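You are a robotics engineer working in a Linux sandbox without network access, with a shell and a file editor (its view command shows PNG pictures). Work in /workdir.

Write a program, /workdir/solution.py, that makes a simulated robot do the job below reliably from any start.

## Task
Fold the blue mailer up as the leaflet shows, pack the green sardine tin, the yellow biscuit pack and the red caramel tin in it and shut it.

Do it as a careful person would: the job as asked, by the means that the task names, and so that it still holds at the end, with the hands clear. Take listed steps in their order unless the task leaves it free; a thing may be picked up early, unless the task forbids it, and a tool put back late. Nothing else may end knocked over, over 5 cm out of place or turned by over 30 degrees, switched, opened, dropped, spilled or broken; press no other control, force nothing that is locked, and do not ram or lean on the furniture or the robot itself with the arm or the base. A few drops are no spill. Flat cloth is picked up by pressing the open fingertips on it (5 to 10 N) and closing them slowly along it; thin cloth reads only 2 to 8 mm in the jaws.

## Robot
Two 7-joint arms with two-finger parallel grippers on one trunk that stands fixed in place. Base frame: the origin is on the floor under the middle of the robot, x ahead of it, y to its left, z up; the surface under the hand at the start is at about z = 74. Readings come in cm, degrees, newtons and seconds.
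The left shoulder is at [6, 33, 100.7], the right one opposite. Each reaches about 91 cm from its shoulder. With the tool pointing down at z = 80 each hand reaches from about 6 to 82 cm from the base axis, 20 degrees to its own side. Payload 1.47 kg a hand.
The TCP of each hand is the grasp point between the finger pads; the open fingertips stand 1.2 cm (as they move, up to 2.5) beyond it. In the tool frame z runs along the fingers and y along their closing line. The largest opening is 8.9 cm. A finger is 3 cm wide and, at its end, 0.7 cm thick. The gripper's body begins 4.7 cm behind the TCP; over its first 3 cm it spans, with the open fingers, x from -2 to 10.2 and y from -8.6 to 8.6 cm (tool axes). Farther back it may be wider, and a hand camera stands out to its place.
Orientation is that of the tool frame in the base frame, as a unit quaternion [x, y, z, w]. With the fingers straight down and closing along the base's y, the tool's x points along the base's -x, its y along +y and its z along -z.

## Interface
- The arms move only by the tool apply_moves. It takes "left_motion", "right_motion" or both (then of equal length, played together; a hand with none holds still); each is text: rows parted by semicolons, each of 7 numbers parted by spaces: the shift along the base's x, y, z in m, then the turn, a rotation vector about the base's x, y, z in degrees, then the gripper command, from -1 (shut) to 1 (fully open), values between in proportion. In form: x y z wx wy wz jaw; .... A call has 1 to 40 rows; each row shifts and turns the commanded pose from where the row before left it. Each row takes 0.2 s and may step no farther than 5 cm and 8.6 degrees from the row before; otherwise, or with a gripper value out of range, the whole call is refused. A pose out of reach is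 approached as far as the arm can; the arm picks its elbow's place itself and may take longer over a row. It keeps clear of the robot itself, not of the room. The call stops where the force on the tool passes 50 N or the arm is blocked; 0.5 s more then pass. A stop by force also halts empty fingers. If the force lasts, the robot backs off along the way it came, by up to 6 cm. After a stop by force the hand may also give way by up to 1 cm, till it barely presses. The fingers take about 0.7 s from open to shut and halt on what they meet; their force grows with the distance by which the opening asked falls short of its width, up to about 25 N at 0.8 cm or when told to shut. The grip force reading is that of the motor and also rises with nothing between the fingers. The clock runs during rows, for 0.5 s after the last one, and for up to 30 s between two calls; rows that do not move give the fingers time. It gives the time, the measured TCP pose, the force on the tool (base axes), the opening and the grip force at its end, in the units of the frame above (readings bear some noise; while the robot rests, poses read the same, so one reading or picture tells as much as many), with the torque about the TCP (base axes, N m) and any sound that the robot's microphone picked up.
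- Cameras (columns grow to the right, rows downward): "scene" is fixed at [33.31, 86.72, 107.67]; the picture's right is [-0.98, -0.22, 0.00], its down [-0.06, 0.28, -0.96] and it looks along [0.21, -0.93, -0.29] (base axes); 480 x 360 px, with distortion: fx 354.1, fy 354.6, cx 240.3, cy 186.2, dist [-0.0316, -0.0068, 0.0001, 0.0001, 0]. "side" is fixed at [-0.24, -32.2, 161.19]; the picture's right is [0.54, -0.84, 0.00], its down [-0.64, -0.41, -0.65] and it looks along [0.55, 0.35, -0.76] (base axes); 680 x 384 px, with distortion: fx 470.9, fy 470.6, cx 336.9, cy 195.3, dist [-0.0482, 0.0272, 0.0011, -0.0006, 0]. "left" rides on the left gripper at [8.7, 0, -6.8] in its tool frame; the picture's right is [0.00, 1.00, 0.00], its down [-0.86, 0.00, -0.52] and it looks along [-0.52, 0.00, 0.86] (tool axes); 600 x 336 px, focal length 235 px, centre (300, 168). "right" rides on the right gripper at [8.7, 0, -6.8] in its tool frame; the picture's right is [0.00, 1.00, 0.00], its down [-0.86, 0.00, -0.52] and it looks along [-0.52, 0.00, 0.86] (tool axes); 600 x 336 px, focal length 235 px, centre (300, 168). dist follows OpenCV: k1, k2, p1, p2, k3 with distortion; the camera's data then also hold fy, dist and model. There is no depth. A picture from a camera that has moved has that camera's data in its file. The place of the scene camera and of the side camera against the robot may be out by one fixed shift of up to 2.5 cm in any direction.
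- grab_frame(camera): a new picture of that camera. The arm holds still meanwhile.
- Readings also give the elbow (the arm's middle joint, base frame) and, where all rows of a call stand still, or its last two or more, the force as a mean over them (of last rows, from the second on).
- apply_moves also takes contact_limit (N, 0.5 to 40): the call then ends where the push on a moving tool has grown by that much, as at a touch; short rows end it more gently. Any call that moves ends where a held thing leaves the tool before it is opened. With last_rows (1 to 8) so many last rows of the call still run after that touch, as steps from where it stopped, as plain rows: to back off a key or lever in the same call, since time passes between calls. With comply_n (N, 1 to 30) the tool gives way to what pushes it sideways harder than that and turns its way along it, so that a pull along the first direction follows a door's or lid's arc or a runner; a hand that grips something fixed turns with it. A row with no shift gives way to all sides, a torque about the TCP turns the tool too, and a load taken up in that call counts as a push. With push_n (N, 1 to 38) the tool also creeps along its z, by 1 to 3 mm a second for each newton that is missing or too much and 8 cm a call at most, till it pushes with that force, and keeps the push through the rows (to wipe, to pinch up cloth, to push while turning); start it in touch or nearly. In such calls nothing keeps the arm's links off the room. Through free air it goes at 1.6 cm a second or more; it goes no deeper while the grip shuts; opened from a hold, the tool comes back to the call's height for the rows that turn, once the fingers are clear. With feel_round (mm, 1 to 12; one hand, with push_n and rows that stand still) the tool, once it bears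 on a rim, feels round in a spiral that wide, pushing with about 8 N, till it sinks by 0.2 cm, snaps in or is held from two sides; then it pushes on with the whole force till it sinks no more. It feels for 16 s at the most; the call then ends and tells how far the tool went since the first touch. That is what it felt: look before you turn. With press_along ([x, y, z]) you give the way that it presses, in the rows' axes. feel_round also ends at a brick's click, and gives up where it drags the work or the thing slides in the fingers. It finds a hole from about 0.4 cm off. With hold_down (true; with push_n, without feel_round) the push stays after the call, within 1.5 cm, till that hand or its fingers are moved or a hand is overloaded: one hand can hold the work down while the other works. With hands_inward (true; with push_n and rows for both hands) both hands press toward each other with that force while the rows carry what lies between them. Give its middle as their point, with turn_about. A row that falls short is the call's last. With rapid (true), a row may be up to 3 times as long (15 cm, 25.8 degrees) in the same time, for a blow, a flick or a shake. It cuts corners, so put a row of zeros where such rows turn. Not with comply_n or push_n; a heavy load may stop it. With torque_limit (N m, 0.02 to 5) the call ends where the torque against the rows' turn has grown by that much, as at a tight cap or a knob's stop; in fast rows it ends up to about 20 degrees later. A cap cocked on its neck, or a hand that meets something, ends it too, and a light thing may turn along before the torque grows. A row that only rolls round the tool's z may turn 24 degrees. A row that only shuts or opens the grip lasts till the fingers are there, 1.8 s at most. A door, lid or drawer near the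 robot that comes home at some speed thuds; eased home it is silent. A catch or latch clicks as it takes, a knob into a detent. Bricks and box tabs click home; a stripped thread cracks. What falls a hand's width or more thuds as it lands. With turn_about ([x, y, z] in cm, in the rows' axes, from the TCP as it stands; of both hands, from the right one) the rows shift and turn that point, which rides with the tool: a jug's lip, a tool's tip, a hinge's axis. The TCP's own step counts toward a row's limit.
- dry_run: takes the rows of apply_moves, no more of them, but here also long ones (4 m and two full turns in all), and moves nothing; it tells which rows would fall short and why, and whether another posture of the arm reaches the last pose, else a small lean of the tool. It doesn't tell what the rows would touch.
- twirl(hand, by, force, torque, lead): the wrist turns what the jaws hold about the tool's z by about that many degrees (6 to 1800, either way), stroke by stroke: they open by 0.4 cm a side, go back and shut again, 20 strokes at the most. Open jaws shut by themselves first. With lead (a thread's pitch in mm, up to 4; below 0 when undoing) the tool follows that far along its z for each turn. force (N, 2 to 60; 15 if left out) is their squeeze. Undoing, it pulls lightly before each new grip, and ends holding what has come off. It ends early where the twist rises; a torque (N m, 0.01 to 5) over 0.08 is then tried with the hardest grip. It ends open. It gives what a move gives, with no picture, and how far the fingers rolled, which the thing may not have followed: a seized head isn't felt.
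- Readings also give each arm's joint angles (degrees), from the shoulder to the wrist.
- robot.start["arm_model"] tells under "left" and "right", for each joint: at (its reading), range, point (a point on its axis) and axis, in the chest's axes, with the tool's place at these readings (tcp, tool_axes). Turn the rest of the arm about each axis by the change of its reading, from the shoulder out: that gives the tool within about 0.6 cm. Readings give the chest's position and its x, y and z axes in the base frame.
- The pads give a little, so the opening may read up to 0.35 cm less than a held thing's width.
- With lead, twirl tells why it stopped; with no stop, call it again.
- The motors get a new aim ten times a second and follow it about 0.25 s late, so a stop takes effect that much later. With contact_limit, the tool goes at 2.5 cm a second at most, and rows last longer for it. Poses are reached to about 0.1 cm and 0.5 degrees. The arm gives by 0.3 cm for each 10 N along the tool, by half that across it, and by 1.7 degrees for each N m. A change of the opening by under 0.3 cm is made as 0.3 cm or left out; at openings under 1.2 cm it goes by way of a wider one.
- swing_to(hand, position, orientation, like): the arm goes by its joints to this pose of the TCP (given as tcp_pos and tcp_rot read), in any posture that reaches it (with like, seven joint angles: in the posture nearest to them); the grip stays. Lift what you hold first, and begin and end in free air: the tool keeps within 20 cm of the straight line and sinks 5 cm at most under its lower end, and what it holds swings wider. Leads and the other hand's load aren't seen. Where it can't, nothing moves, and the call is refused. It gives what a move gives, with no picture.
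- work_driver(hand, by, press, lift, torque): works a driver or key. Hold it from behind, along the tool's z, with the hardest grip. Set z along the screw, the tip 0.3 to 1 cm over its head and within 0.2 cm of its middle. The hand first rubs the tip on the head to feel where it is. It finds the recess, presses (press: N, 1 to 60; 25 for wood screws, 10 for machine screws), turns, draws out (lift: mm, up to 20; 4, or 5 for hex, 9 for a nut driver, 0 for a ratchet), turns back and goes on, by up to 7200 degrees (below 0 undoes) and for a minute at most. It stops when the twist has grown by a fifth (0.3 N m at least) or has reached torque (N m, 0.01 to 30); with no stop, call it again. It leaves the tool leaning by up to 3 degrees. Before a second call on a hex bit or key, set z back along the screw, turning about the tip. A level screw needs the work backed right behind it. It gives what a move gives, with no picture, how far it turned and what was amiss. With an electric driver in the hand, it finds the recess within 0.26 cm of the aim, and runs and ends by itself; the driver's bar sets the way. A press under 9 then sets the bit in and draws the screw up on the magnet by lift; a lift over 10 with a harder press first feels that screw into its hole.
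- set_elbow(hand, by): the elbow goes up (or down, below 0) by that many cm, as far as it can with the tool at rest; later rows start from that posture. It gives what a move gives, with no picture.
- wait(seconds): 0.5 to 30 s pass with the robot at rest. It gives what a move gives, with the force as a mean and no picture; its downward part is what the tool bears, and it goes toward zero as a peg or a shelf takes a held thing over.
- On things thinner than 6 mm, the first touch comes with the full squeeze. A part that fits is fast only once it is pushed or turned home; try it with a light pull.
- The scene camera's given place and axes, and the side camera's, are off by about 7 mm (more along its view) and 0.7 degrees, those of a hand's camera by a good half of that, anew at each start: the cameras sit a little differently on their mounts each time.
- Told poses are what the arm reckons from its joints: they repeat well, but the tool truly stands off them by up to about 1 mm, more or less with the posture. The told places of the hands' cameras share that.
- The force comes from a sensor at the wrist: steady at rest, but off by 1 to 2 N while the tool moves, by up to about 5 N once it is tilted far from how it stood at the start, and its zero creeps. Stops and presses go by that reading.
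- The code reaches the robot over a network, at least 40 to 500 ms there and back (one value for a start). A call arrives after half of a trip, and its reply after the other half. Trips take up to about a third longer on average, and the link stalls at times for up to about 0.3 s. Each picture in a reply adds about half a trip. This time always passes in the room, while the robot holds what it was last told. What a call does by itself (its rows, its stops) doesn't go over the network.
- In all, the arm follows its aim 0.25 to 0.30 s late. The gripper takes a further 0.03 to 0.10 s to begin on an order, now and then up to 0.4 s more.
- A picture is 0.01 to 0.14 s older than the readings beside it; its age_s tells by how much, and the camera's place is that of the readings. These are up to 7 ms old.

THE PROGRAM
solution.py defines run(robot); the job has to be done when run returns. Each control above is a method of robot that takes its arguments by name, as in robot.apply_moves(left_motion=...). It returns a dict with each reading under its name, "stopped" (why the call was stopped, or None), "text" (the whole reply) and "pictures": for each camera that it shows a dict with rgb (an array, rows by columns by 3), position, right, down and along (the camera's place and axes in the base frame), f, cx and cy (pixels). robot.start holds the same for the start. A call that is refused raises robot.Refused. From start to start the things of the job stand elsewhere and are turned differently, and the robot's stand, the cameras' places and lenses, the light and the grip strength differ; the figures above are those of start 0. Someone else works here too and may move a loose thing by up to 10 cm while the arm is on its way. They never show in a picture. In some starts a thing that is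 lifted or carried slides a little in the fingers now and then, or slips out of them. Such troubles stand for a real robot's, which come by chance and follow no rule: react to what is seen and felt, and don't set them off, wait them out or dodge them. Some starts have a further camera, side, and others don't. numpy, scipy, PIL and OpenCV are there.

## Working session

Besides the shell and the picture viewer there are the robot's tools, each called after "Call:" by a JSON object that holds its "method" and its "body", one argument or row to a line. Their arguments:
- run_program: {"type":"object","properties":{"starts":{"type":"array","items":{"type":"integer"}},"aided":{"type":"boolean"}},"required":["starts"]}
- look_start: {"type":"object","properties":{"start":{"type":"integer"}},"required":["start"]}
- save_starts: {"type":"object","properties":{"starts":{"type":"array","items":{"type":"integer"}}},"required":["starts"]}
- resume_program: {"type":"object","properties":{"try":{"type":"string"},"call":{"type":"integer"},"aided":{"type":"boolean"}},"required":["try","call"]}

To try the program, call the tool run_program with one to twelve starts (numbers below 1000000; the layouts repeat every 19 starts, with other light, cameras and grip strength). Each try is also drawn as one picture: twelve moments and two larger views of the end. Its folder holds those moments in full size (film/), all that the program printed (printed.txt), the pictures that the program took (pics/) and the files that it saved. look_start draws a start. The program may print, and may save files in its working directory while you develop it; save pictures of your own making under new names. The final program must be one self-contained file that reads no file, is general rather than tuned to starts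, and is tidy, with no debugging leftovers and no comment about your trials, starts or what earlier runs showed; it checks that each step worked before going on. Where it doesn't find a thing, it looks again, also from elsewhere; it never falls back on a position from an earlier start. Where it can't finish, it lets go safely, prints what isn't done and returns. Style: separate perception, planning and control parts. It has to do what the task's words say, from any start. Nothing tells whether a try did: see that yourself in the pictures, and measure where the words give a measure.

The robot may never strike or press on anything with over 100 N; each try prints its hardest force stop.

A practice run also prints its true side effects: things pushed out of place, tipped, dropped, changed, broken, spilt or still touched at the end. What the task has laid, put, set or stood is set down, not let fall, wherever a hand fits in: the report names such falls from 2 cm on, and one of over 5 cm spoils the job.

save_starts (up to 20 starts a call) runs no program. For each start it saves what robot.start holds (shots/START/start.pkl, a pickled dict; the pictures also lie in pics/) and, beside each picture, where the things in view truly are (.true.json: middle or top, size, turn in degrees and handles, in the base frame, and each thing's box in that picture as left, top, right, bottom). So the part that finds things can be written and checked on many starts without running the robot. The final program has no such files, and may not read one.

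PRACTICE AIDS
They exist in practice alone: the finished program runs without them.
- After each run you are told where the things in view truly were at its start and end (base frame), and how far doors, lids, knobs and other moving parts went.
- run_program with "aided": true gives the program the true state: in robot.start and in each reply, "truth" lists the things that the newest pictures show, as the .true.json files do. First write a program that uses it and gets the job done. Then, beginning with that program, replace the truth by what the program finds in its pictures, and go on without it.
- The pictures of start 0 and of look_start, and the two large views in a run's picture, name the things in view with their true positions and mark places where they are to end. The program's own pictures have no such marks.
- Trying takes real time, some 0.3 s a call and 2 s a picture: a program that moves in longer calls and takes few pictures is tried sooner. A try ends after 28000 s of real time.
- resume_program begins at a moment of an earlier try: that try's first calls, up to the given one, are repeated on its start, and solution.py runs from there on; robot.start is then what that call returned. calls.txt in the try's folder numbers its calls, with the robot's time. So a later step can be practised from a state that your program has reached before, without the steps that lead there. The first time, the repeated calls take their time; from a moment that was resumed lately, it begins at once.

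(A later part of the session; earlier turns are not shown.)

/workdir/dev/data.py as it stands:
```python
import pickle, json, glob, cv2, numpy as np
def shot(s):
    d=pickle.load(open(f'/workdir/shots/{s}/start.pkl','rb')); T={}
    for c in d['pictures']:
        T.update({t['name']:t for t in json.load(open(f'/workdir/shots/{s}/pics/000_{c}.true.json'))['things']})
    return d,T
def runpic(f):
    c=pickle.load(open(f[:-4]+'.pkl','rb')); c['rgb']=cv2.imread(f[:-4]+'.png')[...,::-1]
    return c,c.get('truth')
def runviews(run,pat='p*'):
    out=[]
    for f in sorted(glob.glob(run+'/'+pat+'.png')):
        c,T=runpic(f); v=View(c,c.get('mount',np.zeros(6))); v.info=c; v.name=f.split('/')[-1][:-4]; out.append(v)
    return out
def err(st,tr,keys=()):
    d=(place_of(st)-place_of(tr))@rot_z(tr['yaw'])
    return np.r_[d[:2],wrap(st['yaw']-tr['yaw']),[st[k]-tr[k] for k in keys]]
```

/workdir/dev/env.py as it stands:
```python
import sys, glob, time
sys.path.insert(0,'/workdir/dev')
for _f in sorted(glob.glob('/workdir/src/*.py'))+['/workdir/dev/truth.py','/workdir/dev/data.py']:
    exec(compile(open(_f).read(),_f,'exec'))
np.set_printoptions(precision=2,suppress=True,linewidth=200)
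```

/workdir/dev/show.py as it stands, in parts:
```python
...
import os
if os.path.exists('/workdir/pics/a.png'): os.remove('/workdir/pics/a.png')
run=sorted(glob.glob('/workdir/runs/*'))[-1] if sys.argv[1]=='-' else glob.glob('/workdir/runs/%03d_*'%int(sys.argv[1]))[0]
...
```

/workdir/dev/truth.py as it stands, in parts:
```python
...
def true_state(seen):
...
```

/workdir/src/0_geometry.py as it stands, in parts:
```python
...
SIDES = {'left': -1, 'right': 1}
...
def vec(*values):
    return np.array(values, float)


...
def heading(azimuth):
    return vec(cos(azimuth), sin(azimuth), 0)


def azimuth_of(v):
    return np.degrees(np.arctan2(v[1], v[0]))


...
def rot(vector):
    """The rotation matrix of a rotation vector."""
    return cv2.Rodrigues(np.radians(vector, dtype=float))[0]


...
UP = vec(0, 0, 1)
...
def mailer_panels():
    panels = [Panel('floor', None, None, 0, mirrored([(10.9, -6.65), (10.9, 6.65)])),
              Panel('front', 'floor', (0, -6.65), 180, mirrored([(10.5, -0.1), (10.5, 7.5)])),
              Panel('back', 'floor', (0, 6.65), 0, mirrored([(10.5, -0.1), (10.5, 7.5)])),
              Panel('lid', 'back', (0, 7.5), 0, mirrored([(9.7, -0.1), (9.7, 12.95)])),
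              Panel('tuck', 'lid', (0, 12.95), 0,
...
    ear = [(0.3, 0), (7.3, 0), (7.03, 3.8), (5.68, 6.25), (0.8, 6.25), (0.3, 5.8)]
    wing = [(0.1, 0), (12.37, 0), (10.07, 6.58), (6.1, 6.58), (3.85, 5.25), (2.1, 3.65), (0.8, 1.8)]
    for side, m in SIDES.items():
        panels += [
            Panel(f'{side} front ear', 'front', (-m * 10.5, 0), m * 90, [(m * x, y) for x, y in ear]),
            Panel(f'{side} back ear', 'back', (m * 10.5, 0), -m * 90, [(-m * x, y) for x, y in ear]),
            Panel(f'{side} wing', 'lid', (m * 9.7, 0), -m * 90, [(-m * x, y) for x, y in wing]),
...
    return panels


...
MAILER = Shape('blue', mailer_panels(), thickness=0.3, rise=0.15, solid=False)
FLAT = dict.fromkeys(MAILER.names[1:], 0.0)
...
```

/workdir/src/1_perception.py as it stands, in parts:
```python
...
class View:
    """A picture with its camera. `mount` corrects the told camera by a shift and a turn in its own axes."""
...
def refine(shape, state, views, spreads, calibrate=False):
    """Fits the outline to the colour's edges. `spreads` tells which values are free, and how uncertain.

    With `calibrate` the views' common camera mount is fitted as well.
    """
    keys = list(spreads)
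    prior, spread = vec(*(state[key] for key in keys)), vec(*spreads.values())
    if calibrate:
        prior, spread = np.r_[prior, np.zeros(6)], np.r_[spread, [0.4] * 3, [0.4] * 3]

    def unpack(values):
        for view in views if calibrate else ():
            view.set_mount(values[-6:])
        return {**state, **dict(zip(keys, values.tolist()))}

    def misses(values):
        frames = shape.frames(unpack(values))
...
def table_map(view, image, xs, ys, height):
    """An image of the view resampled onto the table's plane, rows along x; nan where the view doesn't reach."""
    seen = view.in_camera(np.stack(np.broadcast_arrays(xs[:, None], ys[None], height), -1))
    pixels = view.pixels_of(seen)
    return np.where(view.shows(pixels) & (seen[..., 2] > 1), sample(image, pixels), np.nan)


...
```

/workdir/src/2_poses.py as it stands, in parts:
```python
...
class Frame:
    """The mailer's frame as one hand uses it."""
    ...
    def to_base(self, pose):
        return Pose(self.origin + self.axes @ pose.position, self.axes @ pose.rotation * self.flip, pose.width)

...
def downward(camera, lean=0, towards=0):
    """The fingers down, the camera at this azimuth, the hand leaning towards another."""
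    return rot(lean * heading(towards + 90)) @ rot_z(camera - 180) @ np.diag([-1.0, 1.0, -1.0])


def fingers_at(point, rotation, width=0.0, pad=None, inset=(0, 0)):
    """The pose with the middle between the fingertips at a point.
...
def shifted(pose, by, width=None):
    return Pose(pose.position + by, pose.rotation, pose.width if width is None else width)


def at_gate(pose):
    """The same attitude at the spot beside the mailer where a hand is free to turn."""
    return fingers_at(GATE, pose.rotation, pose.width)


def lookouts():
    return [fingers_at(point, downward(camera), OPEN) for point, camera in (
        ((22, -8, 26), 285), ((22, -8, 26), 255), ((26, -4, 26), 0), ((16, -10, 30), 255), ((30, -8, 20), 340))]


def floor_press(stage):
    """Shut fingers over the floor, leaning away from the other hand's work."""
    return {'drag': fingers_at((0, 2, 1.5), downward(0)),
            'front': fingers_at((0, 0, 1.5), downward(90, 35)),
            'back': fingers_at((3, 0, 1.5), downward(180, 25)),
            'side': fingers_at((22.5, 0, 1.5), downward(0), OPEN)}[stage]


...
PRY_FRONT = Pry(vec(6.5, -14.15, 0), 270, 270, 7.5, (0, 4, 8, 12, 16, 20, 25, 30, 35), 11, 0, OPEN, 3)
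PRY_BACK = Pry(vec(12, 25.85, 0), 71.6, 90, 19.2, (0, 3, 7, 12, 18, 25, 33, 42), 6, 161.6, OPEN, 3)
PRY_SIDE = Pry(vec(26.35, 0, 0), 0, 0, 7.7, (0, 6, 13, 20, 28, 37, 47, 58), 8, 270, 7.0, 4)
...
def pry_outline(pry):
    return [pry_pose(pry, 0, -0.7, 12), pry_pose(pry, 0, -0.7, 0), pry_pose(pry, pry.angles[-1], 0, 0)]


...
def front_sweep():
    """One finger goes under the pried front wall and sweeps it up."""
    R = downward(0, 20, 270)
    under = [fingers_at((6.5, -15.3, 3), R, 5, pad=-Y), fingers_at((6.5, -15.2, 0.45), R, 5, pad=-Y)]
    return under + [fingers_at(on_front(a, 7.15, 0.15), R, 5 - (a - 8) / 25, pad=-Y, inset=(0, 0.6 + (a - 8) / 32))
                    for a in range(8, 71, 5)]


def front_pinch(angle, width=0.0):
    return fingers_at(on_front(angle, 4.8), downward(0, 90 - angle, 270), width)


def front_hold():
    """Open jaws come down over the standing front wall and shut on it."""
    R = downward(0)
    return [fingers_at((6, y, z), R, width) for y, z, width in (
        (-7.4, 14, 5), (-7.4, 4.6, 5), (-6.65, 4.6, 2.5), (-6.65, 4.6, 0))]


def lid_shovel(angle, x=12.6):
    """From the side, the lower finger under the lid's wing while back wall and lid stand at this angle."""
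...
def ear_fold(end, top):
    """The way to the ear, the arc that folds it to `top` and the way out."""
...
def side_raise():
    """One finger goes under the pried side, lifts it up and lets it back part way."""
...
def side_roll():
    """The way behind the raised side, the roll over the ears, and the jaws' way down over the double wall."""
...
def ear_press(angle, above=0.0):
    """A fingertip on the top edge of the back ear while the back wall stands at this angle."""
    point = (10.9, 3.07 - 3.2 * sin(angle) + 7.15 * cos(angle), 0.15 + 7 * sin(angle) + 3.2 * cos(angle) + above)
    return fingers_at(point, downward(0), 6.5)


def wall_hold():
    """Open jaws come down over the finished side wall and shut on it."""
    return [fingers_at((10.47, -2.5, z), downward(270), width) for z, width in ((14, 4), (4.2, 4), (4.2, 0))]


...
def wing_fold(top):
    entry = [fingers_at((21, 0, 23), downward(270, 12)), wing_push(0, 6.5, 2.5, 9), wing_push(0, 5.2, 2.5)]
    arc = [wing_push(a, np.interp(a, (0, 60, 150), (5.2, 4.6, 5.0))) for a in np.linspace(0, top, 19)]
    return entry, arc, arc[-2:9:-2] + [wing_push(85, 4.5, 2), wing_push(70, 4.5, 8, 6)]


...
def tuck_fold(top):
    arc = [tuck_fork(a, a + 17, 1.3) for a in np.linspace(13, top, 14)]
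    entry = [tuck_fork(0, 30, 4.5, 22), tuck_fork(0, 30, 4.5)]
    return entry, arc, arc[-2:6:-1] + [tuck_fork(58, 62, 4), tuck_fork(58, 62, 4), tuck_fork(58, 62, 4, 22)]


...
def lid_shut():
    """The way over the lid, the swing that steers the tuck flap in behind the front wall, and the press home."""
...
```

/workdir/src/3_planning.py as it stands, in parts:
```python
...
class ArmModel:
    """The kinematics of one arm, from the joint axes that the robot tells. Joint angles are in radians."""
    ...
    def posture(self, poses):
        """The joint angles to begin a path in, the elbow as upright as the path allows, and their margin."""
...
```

```bash
cd /workdir; sed -i 's/(6.1, 6.58), (3.85, 5.25), (2.1, 3.65), (0.8, 1.8)\]/(5.85, 6.58), (3.8, 5.32), (2.03, 3.72), (0.7, 1.85)]/' src/0_geometry.py; cat > /tmp/t.py <<'E'
exec(open('/workdir/dev/env.py').read())
for s in (0,1,2,3,4,6):
    run=f'/workdir/runs/057_start{s}'; vs=runviews(run); d,T=shot(s); tr={**FLAT,**true_state(T)}
    for i in (0,4):
        V=vs[i:i+4]
        if i==0: V=V+[View(d['pictures']['left'])]
        f=refine(MAILER,{**tr,'x':tr['x']+.5},V,dict(x=2,y=2,yaw=5),calibrate=True)
        print(s,err(f.state,tr),f.mount,f.support,round(f.share,2),*[err(refine(MAILER,tr,[v],dict(x=2,y=2,yaw=5)).state,tr) for v in V[:4]])
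E
python3 /tmp/t.py
```

```text
0 [-0.03 -0.01 -0.18] [-0.25 -0.14  0.12 -0.22  0.34  0.19] 1015 0.88 [-0.01 -0.01 -0.2 ] [-0.05 -0.01 -0.18] [-0.02 -0.02 -0.14] [-0.04 -0.01 -0.16]
0 [ 0.09 -0.1  -0.13] [-0.04  0.38 -0.25  0.02  0.16  0.08] 825 0.83 [ 0.06 -0.11 -0.06] [ 0.12 -0.1  -0.14] [ 0.08 -0.09 -0.16] [ 0.09 -0.11 -0.09]
1 [-0.02  0.1   0.21] [-0.14 -0.04 -0.07  0.43 -0.3  -0.14] 1010 0.91 [0.02 0.08 0.2 ] [-0.03  0.09  0.2 ] [0.   0.11 0.25] [-0.11  0.03  0.18]
1 [0.   0.06 0.14] [ 0.09 -0.03 -0.13  0.1   0.33 -0.34] 882 0.87 [-0.01  0.05  0.15] [0.   0.07 0.1 ] [0.01 0.06 0.17] [0.05 0.06 0.13]
2 [-0.01 -0.13 -0.2 ] [ 0.59 -0.22 -0.14 -0.58 -0.    0.83] 1033 0.88 [ 0.02 -0.13 -0.25] [-0.   -0.13 -0.22] [ 0.   -0.15 -0.16] [-0.02 -0.11 -0.14]
2 [-0.06 -0.24 -0.1 ] [-0.25 -0.   -0.63  0.29  0.28  0.04] 915 0.88 [-0.06 -0.25 -0.03] [-0.06 -0.23 -0.13] [-0.07 -0.23 -0.11] [-0.03 -0.24 -0.09]
3 [ 0.01 -0.04  0.06] [-0.08 -0.04  0.41  0.06 -0.34 -0.39] 1115 0.9 [ 0.01 -0.06  0.08] [ 0.03 -0.03  0.05] [-0.01 -0.04  0.04] [ 0.01 -0.03  0.07]
3 [ 0.15 -0.    0.02] [ 0.01  0.07 -0.27  0.27  0.32 -0.16] 850 0.83 [0.13 0.   0.01] [ 0.16 -0.01 -0.  ] [0.17 0.   0.04] [ 0.18 -0.05 -0.08]
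4 [-0.02  0.02  0.04] [-0.27  0.51 -0.   -0.06  0.03  0.17] 1029 0.84 [-0.04  0.04  0.03] [-0.03  0.    0.05] [0.01 0.03 0.07] [-0.11 -0.03  0.12]
4 [-0.24 -0.1   0.12] [-0.38  0.32  0.73  0.38 -0.11  0.32] 848 0.88 [-0.22 -0.15  0.23] [-0.25 -0.09  0.15] [-0.26 -0.1   0.06] [-0.09 -0.09  0.21]
6 [ 0.   -0.05 -0.13] [-0.04 -0.28  0.13 -0.18  0.16  0.11] 1101 0.91 [-0.   -0.06 -0.13] [ 0.01 -0.04 -0.15] [-0.   -0.03 -0.11] [-0.   -0.07 -0.04]
6 [ 0.14  0.24 -0.48] [ 0.42 -0.2   0.62 -0.19  0.05 -0.03] 778 0.87 [ 0.08  0.23 -0.49] [ 0.17  0.25 -0.52] [ 0.14  0.25 -0.45] [ 0.15  0.23 -0.5 ]
```

```bash
cd /workdir; cat > /tmp/t.py <<'E'
exec(open('/workdir/dev/env.py').read())
src=open('/workdir/src/1_perception.py').read()
src=src.replace("np.zeros(6)], np.r_[spread, [0.4] * 3, [0.4] * 3]","np.zeros(8)], np.r_[spread, [0.4] * 3, [0.4] * 3,[.2]*2]").replace("values[-6:]","values[-8:]")
exec(src)
def set_mount(self,mount):
    self.mount=mount; T=np.eye(3); tcp=self.told_position
    if len(mount)>6:
        side=self.name.split('_')[1]; tcp=self.info['hands'][side][0]; b=azimuth_of(tcp-vec(6,-33*SIDES[side],0))
        T=rot(mount[6]*heading(b)+mount[7]*heading(b+90))
    self.position=tcp+T@(self.told_position+mount[:3]@self.told_axes-tcp); self.axes=rot(mount[3:6])@self.told_axes@T.T
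View.set_mount=set_mount
for s in (0,1,2,3,4,6):
    run=f'/workdir/runs/057_start{s}'; vs=runviews(run); d,T=shot(s); tr={**FLAT,**true_state(T)}
    for i in (0,4):
        V=vs[i:i+4]
        f=refine(MAILER,{**tr,'x':tr['x']+.5},V,dict(x=2,y=2,yaw=5),calibrate=True)
        print(s,err(f.state,tr),f.mount,f.support,*[err(refine(MAILER,tr,[v],dict(x=2,y=2,yaw=5)).state,tr) for v in V[2:4]])
E
python3 /tmp/t.py
```

```text
0 [ 0.01 -0.   -0.22] [-0.23 -0.11  0.12 -0.25  0.38  0.14 -0.08 -0.02] 864 [ 0.01 -0.01 -0.2 ] [ 0.01 -0.   -0.23]
0 [ 0.14 -0.09 -0.17] [-0.01  0.34 -0.26  0.07  0.21  0.04 -0.05  0.09] 827 [ 0.14 -0.08 -0.17] [ 0.15 -0.09 -0.16]
1 [0.03 0.1  0.26] [-0.17 -0.03 -0.05  0.43 -0.32 -0.08 -0.06 -0.01] 883 [0.06 0.11 0.31] [-0.05  0.08  0.24]
1 [-0.03  0.06  0.17] [ 0.06 -0.01 -0.11  0.07  0.29 -0.32  0.01 -0.07] 882 [-0.04  0.07  0.17] [0.03 0.07 0.18]
2 [ 0.03 -0.07 -0.26] [ 0.58 -0.2  -0.13 -0.57 -0.01  0.76 -0.06 -0.12] 870 [ 0.04 -0.07 -0.24] [-0.03 -0.08 -0.22]
2 [-0.02 -0.23 -0.13] [-0.23 -0.03 -0.65  0.33  0.31  0.01 -0.03  0.06] 915 [-0.03 -0.23 -0.12] [ 0.   -0.23 -0.13]
3 [-0.01 -0.01  0.09] [-0.08 -0.06  0.41  0.09 -0.35 -0.35  0.07  0.01] 902 [-0.02 -0.01  0.08] [-0.02 -0.    0.13]
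3 [0.14 0.01 0.03] [ 0.    0.08 -0.26  0.25  0.3  -0.15  0.02 -0.02] 850 [0.15 0.01 0.05] [ 0.16 -0.04 -0.06]
4 [0.04 0.02 0.02] [-0.25  0.54 -0.01 -0.12  0.09  0.13 -0.1   0.01] 827 [0.05 0.02 0.01] [0.   0.   0.09]
4 [-0.1  -0.17  0.05] [-0.3   0.3   0.7   0.35  0.02  0.29  0.01  0.27] 856 [-0.1  -0.17  0.08] [-0.03 -0.15  0.05]
6 [ 0.02 -0.   -0.15] [-0.05 -0.26  0.15 -0.19  0.17  0.09 -0.06 -0.07] 913 [ 0.02  0.02 -0.14] [ 0.   -0.03 -0.09]
6 [ 0.14  0.3  -0.42] [ 0.4  -0.24  0.67 -0.13  0.05  0.03 -0.13 -0.04] 776 [ 0.14  0.3  -0.4 ] [ 0.18  0.29 -0.42]
```

```bash
cd /workdir; cat > /tmp/t.py <<'E'
exec(open('/workdir/dev/env.py').read())
ims=[]
for s in (1,3,4,6):
    vs=runviews(f'/workdir/runs/057_start{s}'); xs=np.arange(110,0,-.3); ys=np.arange(110,-80,-.3)
    acc=np.zeros((len(xs),len(ys),3)); n=np.zeros((len(xs),len(ys),1))+1e-6
    for v in vs:
        m=np.stack([table_map(v,np.ascontiguousarray(v.rgb[...,k]),xs,ys,74.) for k in (2,1,0)],-1); ok=np.isfinite(m[...,:1])&(np.nan_to_num(m).max(-1,keepdims=True)>45)
        acc+=np.where(ok,m,0); n+=ok
    im=np.uint8(acc/n)
    for x in range(20,110,20): cv2.line(im,(0,int((110-x)/.3)),(20,int((110-x)/.3)),(0,0,255)); cv2.putText(im,str(x),(22,int((110-x)/.3)),0,.4,(0,0,255))
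    for y in range(-60,110,20): cv2.putText(im,'|%d'%y,(int((110-y)/.3),12),0,.4,(0,0,255))
    ims.append(im)
cv2.imwrite('/workdir/pics/a.png',np.vstack([np.hstack(ims[:2]),np.hstack(ims[2:])]))
E
python3 /tmp/t.py
```

```text
(no output)
```

View /workdir/pics/a.png

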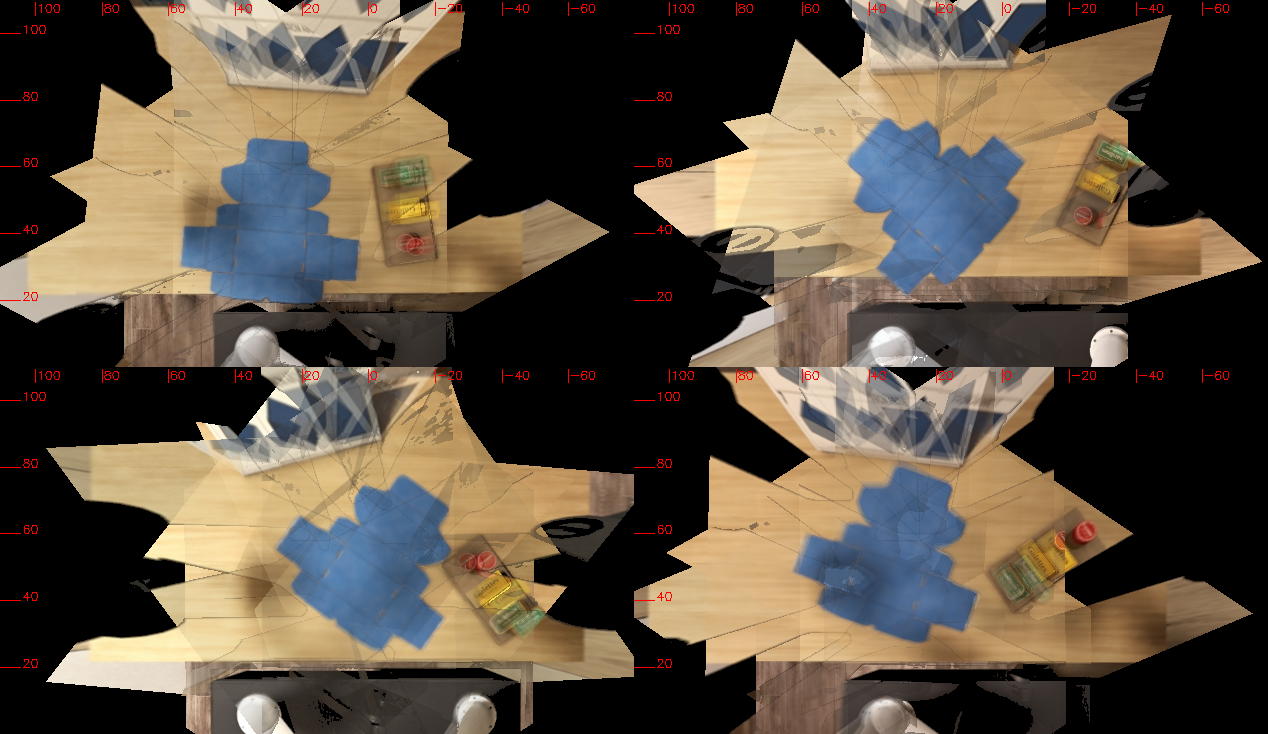

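```bash
cd /workdir; cat > /tmp/st.py <<'E'
exec(open('/workdir/dev/env.py').read())
d,T=shot(0); M={s:ArmModel(d,s) for s in SIDES}
def gated(p): p=list(p); return [at_gate(p[0])]+p
def thin(*parts,n=3): return [q for p in parts for q in p[:-1:n]+p[-1:]]
hov=lambda p:[shifted(p,12*UP),p]
P={'fanchor':hov(floor_press('front')),'fwork':pry_outline(PRY_FRONT)+thin(front_sweep(),n=6)+[front_pinch(70),front_pinch(90)],
 'over':[front_pinch(90),front_pinch(145)],
 'banchor':gated(hov(floor_press('back'))),'bside':gated(hov(floor_press('side'))),'bpry':gated(pry_outline(PRY_BACK)),'shovel':gated([lid_shovel(0,22)]+[lid_shovel(a) for a in range(0,147,29)]+[lid_shovel(80,24)]),
 'hold':gated(front_hold()[:2]),'ears':gated(thin(*ear_fold(-1,142),*ear_fold(1,142),n=6)),'raise':gated(pry_outline(PRY_SIDE)+thin(*side_raise(),n=4)),
 'epress':gated([ear_press(72,6),ear_press(90)]),'roll':gated(thin(*side_roll(),n=4)),'wall':gated(wall_hold()[:2]),'wing':gated(thin(*wing_fold(180),n=6)),'tuck':gated(thin(*tuck_fold(116),n=6)),'shut':gated(thin(*lid_shut(),n=4)),
 'pack':[fingers_at(p,downward(c),5) for p,c in (((26,-4,11),270),((0,-2,11),270),((-2,0,1),270),((0,1,1),258))],'look':lookouts()[:1]}
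def mg(side,k,x,y,yaw):
    f=Frame(dict(x=x,y=y,z=74,yaw=yaw),side); return M[side].posture([f.to_base(p) for p in P[k]])[1]
if __name__=='__main__':
  for name,parts in (('back',[('left','bpry'),('left','shovel'),('right','banchor'),('right','bside')]),('R',[('right','ears'),('right','raise'),('left','hold')]),('L',[('right','hold'),('left','ears'),('left','raise'),('left','epress')]),('roll',[('right','roll'),('left','epress'),('right','wall'),('left','roll'),('left','wing')]),('pack',[('right','pack')]),('tuck',[('left','hold'),('right','tuck'),('right','wing')]),('shut',[('left','shut')])):
    t0=time.time(); print(name,parts,' columns: yaw -120 -110 -100 -90 -80 | y=42,36,30,24,18,12,6')
    for x in (50,45,40,35):
        print(x,' | '.join(' '.join('%3.0f%d'%(lambda m:(np.clip(min(m),-9,40),np.argmin(m)))([mg(s,k,x,y,yaw) for s,k in parts]) for y in (42,36,30,24,18,12,6)) for yaw in (-120,-110,-100,-90,-80)))
    print(round(time.time()-t0))
E
python3 /tmp/st.py
```

```text
back [('left', 'bpry'), ('left', 'shovel'), ('right', 'banchor'), ('right', 'bside')]  columns: yaw -120 -110 -100 -90 -80 | y=42,36,30,24,18,12,6
50  -91  -91  -91  -91  -91  -91  -91 |  -91  -91  -91  -91  -91  -91  -91 |  -91  -91  -91  -91  -91  -91  -91 |  -91  -91  -91  -91   11  -11  -31 |  -92  -91  -91   11  -51  -91  -91
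45  -91  -91  -91  -91  -91  -91  -91 |  -91  -91  -91  -91  -91  -91  -91 |  -91  -91  -91  -91  -41  -52  -62 |  -91  -91  -91   21  -11  -61  -91 |  -91  -61  -21  -51  -91  -91  -91
40  -91  -91  -91  -91  -93  -92  -92 |  -91  -91  -81  -91  -82  -92  -92 |  -91  -91  -91  -22  -62  -92  -92 |  -91  -91  -91  -11  -81  -91  -91 |  -91   31   01  -71  -91  -91  -91
35  -91  -91  -91  -33  -72  -92  -92 |  -91  -91  -93  -42  -92  -92  -92 |  -91  -91  -91  -52  -92  -92  -92 |  -91  -91   11  -61  -91  -91  -91 |  -91  -91  -51  -91  -91  -91  -91
20
R [('right', 'ears'), ('right', 'raise'), ('left', 'hold')]  columns: yaw -120 -110 -100 -90 -80 | y=42,36,30,24,18,12,6
50  -91  -90  -60  -90  -91  -90  -90 |  -91  -31   10  -70  -91  -91  -91 |  -91  -71  -11  -91  -91  -91  -91 |  -91  -91  -91  -91  -91  -91  -91 |  -91  -91  -91  -91  -91  -91  -91
45  -91  -30  -70  -90  -90  -90  -90 |  -81  -30  -90  -91  -91  -90  -90 |  -91  -61  -91  -91  -91  -91  -91 |  -91  -91  -91  -91  -91  -91  -91 |  -91  -71  -91  -91  -91  -91  -91
40  -31  -42  -80  -90  -90  -90  -90 |  -31  -62  -90  -90  -90  -90  -90 |  -52  -82  -91  -91  -91  -90  -90 |  -81  -92  -91  -91  -91  -91  -91 |  -91  -92  -91  -91  -91  -91  -91
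35  -91  -92  -92  -90  -90  -90  -90 |  -91  -92  -92  -90  -90  -90  -90 |  -91  -92  -91  -91  -90  -90  -90 |  -91  -92  -91  -91  -91  -90  -90 |  -92  -91  -91  -91  -92  -91  -91
16
L [('right', 'hold'), ('left', 'ears'), ('left', 'raise'), ('left', 'epress')]  columns: yaw -120 -110 -100 -90 -80 | y=42,36,30,24,18,12,6
50  -91  -91  -92  -70  -31  -91  -31 |  -91  -92  -31   71   52  -12  -72 |  -91  -91  112   32  -42  -92  -92 |  -91  -91  -91  -72  -92  -92  -92 |  -91  -91  -92  -92  -92  -92  -92
45  -91  -91  -61  -40  -70  -30  -12 |  -92  -80   10   40   52  -32  -92 |  -91  -91   83   32  -52  -92  -92 |  -91  -91  -91  -62  -92  -92  -92 |  -50  -42  -92  -92  -92  -92  -92
40  -90  -91   52   00  -30  -60  -90 |  -91  -40  -40  -10   30  -12  -92 |  -91  -91   13   03  -12  -92  -92 |  -91  -91  -91  -62  -92  -92  -92 |  -90  -92  -92  -92  -91  -92  -92
35  -91   12  -13  -23  -13  -10  -40 |  -91  -03  -40  -60  -80  -22  -52 |  -90  -91  -91  -72  -62  -72  -92 |  -91  -91  -92  -92  -92  -92  -92 |  -91  -42  -91  -91  -91  -92  -91
23
roll [('right', 'roll'), ('left', 'epress'), ('right', 'wall'), ('left', 'roll'), ('left', 'wing')]  columns: yaw -120 -110 -100 -90 -80 | y=42,36,30,24,18,12,6
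50  -92  -93  -93  -90  -90  -90  -90 |  -93  -33  -90  -90  -90  -90  -90 |  -90  -90  -90  -90  -90  -90  -90 |  -90  -90  -90  -90  -90  -90  -90 |  -90  -90  -90  -90  -90  -90  -93
45  -93  -33  -40  -90  -90  -90  -90 |  -33   20  -90  -90  -90  -90  -90 |  -90  -90  -90  -90  -90  -90  -90 |  -94  -90  -90  -90  -90  -90  -90 |  -90  -90  -90  -90  -90  -90  -93
40  -72   20  -80  -90  -90  -90  -90 |  -30  -90  -90  -90  -90  -90  -90 |  -94  -90  -90  -90  -90  -90  -93 |  -90  -90  -90  -90  -90  -93  -90 |  -90  -90  -90  -90  -90  -90  -93
35   14  -34  -74  -90  -90  -90  -90 |  -93  -74  -94  -90  -90  -90  -90 |  -93  -90  -90  -90  -94  -94  -93 |  -90  -90  -90  -90  -94  -94  -90 |  -90  -90  -94  -90  -90  -90  -90
25
pack [('right', 'pack')]  columns: yaw -120 -110 -100 -90 -80 | y=42,36,30,24,18,12,6
50  -90  -90  -70  -90   90   30  -10 |  -90  -90  -90  -30  100   50   10 |  -90  -90  -90  -30  130   90   50 |  -90  -90  -90  -10  180  130  100 |  -90  -90  -50  -30  140   90   10
45  -90  -90  -90  110   50  -10  -60 |  -90  -90  -90  120   50   00  -40 |  -90  -90  -90  130   80   30  -10 |  -90  -90  -90  150  120   70   40 |  -90  -90  -90  160  170  100   30
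40  -90  -90  -90   80   10  -50  -90 |  -90  -70  -90   80   10  -40  -90 |  -90  -90  -10   90   30  -20  -60 |  -90  -90  -60  120   60   20  -20 |  -90  -80  -30  160  110   70   30
35  -90  -50  120   60  -10  -80  -90 |  -90  -90  120   40  -20  -80  -90 |  -90  -90  120   50  -10  -60  -90 |  -90  -90  130   70   20  -30  -70 |  -90  -90  140  110   60   10  -20
5
tuck [('left', 'hold'), ('right', 'tuck'), ('right', 'wing')]  columns: yaw -120 -110 -100 -90 -80 | y=42,36,30,24,18,12,6
50  -92   41  -31  -91  -91  -91  -91 |  -52  -91  -91  -91  -91  -91  -91 |  -92   11  -41  -71  -91  -81  -61 |  -92  -92   10   10   20   41   32 |  -92  -92  -92  -00   20  -32  -92
45  -91  -91  -91  -91  -91  -91  -91 |  -92  -11  -91  -91  -91  -91  -91 |  -32  -41  -91  -91  -91  -91  -91 |  -92  -40  -60  -60  -40  -21   11 |  -92  -92  -70  -70  -50  -20  -92
40  -92  -91  -91  -91  -91  -91  -91 |  -30  -60  -91  -91  -91  -91  -91 |  -91  -80  -91  -91  -91  -91  -91 |  -50  -90  -90  -90  -91  -81  -41 |  -92  -90  -90  -90  -90  -70  -82
35  -60  -90  -90  -91  -91  -91  -91 |  -91  -90  -91  -91  -91  -91  -91 |  -70  -91  -91  -91  -91  -91  -91 |  -70  -90  -90  -91  -91  -91  -91 |  -90  -90  -90  -90  -90  -90  -80
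15
shut [('left', 'shut')]  columns: yaw -120 -110 -100 -90 -80 | y=42,36,30,24,18,12,6
50   30   10  -00  -00   10   40   70 |   10  -10  -20  -10   10   40   80 |  -00  -20  -20  -20   10   40   90 |  -10  -30  -30  -10   20   60   70 |  -10  -20  -20  -00   30   30   30
45  -30  -50  -70  -70  -50  -20   20 |  -50  -70  -80  -70  -50  -20   20 |  -60  -80  -90  -80  -50  -10   40 |  -70  -90  -90  -70  -40  -00   20 |  -70  -80  -80  -60  -30  -10  -10
40  -80  -90  -90  -90  -90  -80  -30 |  -90  -90  -90  -90  -90  -70  -30 |  -90  -90  -90  -90  -90  -70  -10 |  -90  -90  -90  -90  -90  -50  -20 |  -90  -90  -90  -90  -80  -50  -50
35  -90  -90  -90  -90  -90  -90  -80 |  -90  -90  -90  -90  -90  -90  -70 |  -90  -90  -90  -90  -90  -90  -50 |  -90  -90  -90  -90  -90  -90  -60 |  -90  -90  -90  -90  -90  -80  -80
7
```

```bash
cd /workdir; wc -l src/*.py dev/*.py; cat src/0_geometry.py
```

```text
   163 src/0_geometry.py
   270 src/1_perception.py
   257 src/2_poses.py
   111 src/3_planning.py
   151 src/4_control.py
    30 src/5_job.py
    17 dev/data.py
     5 dev/env.py
    82 dev/harness.py
    29 dev/ik1.py
    44 dev/kin.py
    34 dev/lib0.py
   177 dev/lib1.py
   253 dev/lib2.py
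    16 dev/rect.py
    18 dev/show.py
   300 dev/steps.py
    23 dev/topdown.py
    32 dev/truth.py
  2012 total
"""Folds the mailer up from its flat blank, packs the three goods in it and shuts it.

Lengths are in cm, angles in degrees and forces in N. The mailer's frame lies on the table under the middle of its
floor, with X towards the right wall and Y towards the lid.

Parts: geometry (the shapes of the things), perception (fits these shapes to pictures), planning (hand poses and
where the mailer should stand for each stage), control (moves the arms) and the job (its steps and their checks).
"""
import re
from collections import namedtuple
from functools import lru_cache
from itertools import product

import cv2
import numpy as np
from scipy.spatial.transform import Rotation

# ======================================================================================================================
# Geometry
# ======================================================================================================================

SIDES = {'left': -1, 'right': 1}
OTHER = {'left': 'right', 'right': 'left'}
TABLE_HEIGHT = 74.0


def vec(*values):
    return np.array(values, float)


def unit(v):
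    return np.asarray(v, float) / np.linalg.norm(v)


def sin(angle):
    return np.sin(np.radians(angle))


def cos(angle):
    return np.cos(np.radians(angle))


def wrap(angle, period=360):
    return (angle + period / 2) % period - period / 2


def heading(azimuth):
    return vec(cos(azimuth), sin(azimuth), 0)


def azimuth_of(v):
    return np.degrees(np.arctan2(v[1], v[0]))


def rot_x(angle):
    c, s = cos(angle), sin(angle)
    return vec((1, 0, 0), (0, c, -s), (0, s, c))


def rot_y(angle):
    c, s = cos(angle), sin(angle)
    return vec((c, 0, s), (0, 1, 0), (-s, 0, c))


def rot_z(angle):
    c, s = cos(angle), sin(angle)
    return vec((c, -s, 0), (s, c, 0), (0, 0, 1))


def rot(vector):
    """The rotation matrix of a rotation vector."""
    return cv2.Rodrigues(np.radians(vector, dtype=float))[0]


def rot_vector(matrix):
    return np.degrees(cv2.Rodrigues(np.ascontiguousarray(matrix))[0][:, 0])


UP = vec(0, 0, 1)

# A panel hangs on its parent at `origin`, turned by `turn` in the parent's plane. In its own frame x runs along that
# crease, y away from it and z out of the face that ends up inside. Outlines are convex.
Panel = namedtuple('Panel', 'name parent origin turn outline')


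class Shape:
    """A tree of flat panels of one colour. Its state is a dict of x, y, z, yaw and each crease's angle."""

    def __init__(self, colour, panels, thickness, rise, solid):
        self.colour, self.panels, self.half, self.rise, self.solid = colour, panels, thickness / 2, rise, solid
        self.names = [panel.name for panel in panels]
        self.outlines = [cv2.convexHull(np.float32(panel.outline))[:, 0].astype(float) for panel in panels]
        owners, points, normals, self.bounds = [], [], [], []
        for index, outline in enumerate(self.outlines):
            edges = np.roll(outline, -1, 0) - outline
            outward = np.array([unit((dy, -dx)) for dx, dy in edges])
            self.bounds.append((outward, (outward * outline).sum(1)))
            for corner, edge, normal in zip(outline, edges, outward):
                count = max(1, round(np.linalg.norm(edge) / 0.7))
                points += [corner + edge * (k + 0.5) / count for k in range(count)]
                normals += [normal] * count
                owners += [index] * count
        self.owners, self.points, self.normals = np.array(owners), np.array(points), np.array(normals)

    def frames(self, state):
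        """The rotations and origins of all panels' mid-planes in the base frame."""
        rotations, origins = [rot_z(state['yaw'])], [vec(state['x'], state['y'], state['z'] + self.rise)]
        for panel in self.panels[1:]:
            parent = self.names.index(panel.parent)
            origins.append(origins[parent] + rotations[parent][:, :2] @ panel.origin)
            rotations.append(rotations[parent] @ rot_z(panel.turn) @ rot_x(state[panel.name]))
        return np.array(rotations), np.array(origins)

    def rim(self, state):
        """Points along all panels' outlines in the base frame."""
        rotations, origins = self.frames(state)
        return origins[self.owners] + np.einsum('nij,nj->ni', rotations[self.owners, :, :2], self.points)


def mirrored(points):
    return list(points) + [(-x, y) for x, y in points]


def mailer_panels():
    panels = [Panel('floor', None, None, 0, mirrored([(10.9, -6.65), (10.9, 6.65)])),
              Panel('front', 'floor', (0, -6.65), 180, mirrored([(10.5, -0.1), (10.5, 7.5)])),
              Panel('back', 'floor', (0, 6.65), 0, mirrored([(10.5, -0.1), (10.5, 7.5)])),
              Panel('lid', 'back', (0, 7.5), 0, mirrored([(9.7, -0.1), (9.7, 12.95)])),
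              Panel('tuck', 'lid', (0, 12.95), 0,
                    mirrored([(9.25, -0.1), (9.25, 4.9), (8.95, 5.85), (8.25, 6.6), (7.25, 6.9)]))]
    ear = [(0.3, 0), (7.3, 0), (7.03, 3.8), (5.68, 6.25), (0.8, 6.25), (0.3, 5.8)]
    wing = [(0.1, 0), (12.37, 0), (10.07, 6.58), (5.85, 6.58), (3.8, 5.32), (2.03, 3.72), (0.7, 1.85)]
    for side, m in SIDES.items():
        panels += [
            Panel(f'{side} front ear', 'front', (-m * 10.5, 0), m * 90, [(m * x, y) for x, y in ear]),
            Panel(f'{side} back ear', 'back', (m * 10.5, 0), -m * 90, [(-m * x, y) for x, y in ear]),
            Panel(f'{side} wing', 'lid', (m * 9.7, 0), -m * 90, [(-m * x, y) for x, y in wing]),
            Panel(f'{side} outer wall', 'floor', (m * 10.82, 0), -m * 90, mirrored([(6.8, -0.1), (6.8, 7.55)])),
            Panel(f'{side} wall top', f'{side} outer wall', (0, 7.51), 0, mirrored([(6.35, 0), (6.35, 0.69)])),
            Panel(f'{side} inner wall', f'{side} wall top', (0, 0.69), 0, mirrored([(6.35, 0), (6.05, 7.3)]))]
    return panels


def slab(colour, outline, thickness, rise):
    return Shape(colour, [Panel('body', None, None, 0, outline)], thickness, rise, solid=True)


MAILER = Shape('blue', mailer_panels(), thickness=0.3, rise=0.15, solid=False)
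FLAT = dict.fromkeys(MAILER.names[1:], 0.0)

# The shape of a good is its coloured part: the tin's lid, the whole pack, the label. Its z is that of its foot.
Good = namedtuple('Good', 'name length width shape')
GOOD_HEIGHT = 2.0
CARAMELS = Good('red caramel tin', 5.5, 5.5, slab('red', [2.75 * heading(a)[:2] for a in range(0, 360, 15)], 1.0, 1.5))
BISCUITS = Good('yellow biscuit pack', 11.0, 5.0, slab('yellow', mirrored([(5.5, -2.5), (5.5, 2.5)]), 2.0, 1.0))
SARDINES = Good('green sardine tin', 10.2, 5.6, slab('green', mirrored([(4.3, -2.3), (4.3, 2.3)]), 0.0, 2.0))
GOODS = (CARAMELS, BISCUITS, SARDINES)


def place_of(state):
    return vec(state['x'], state['y'], state['z'])
```

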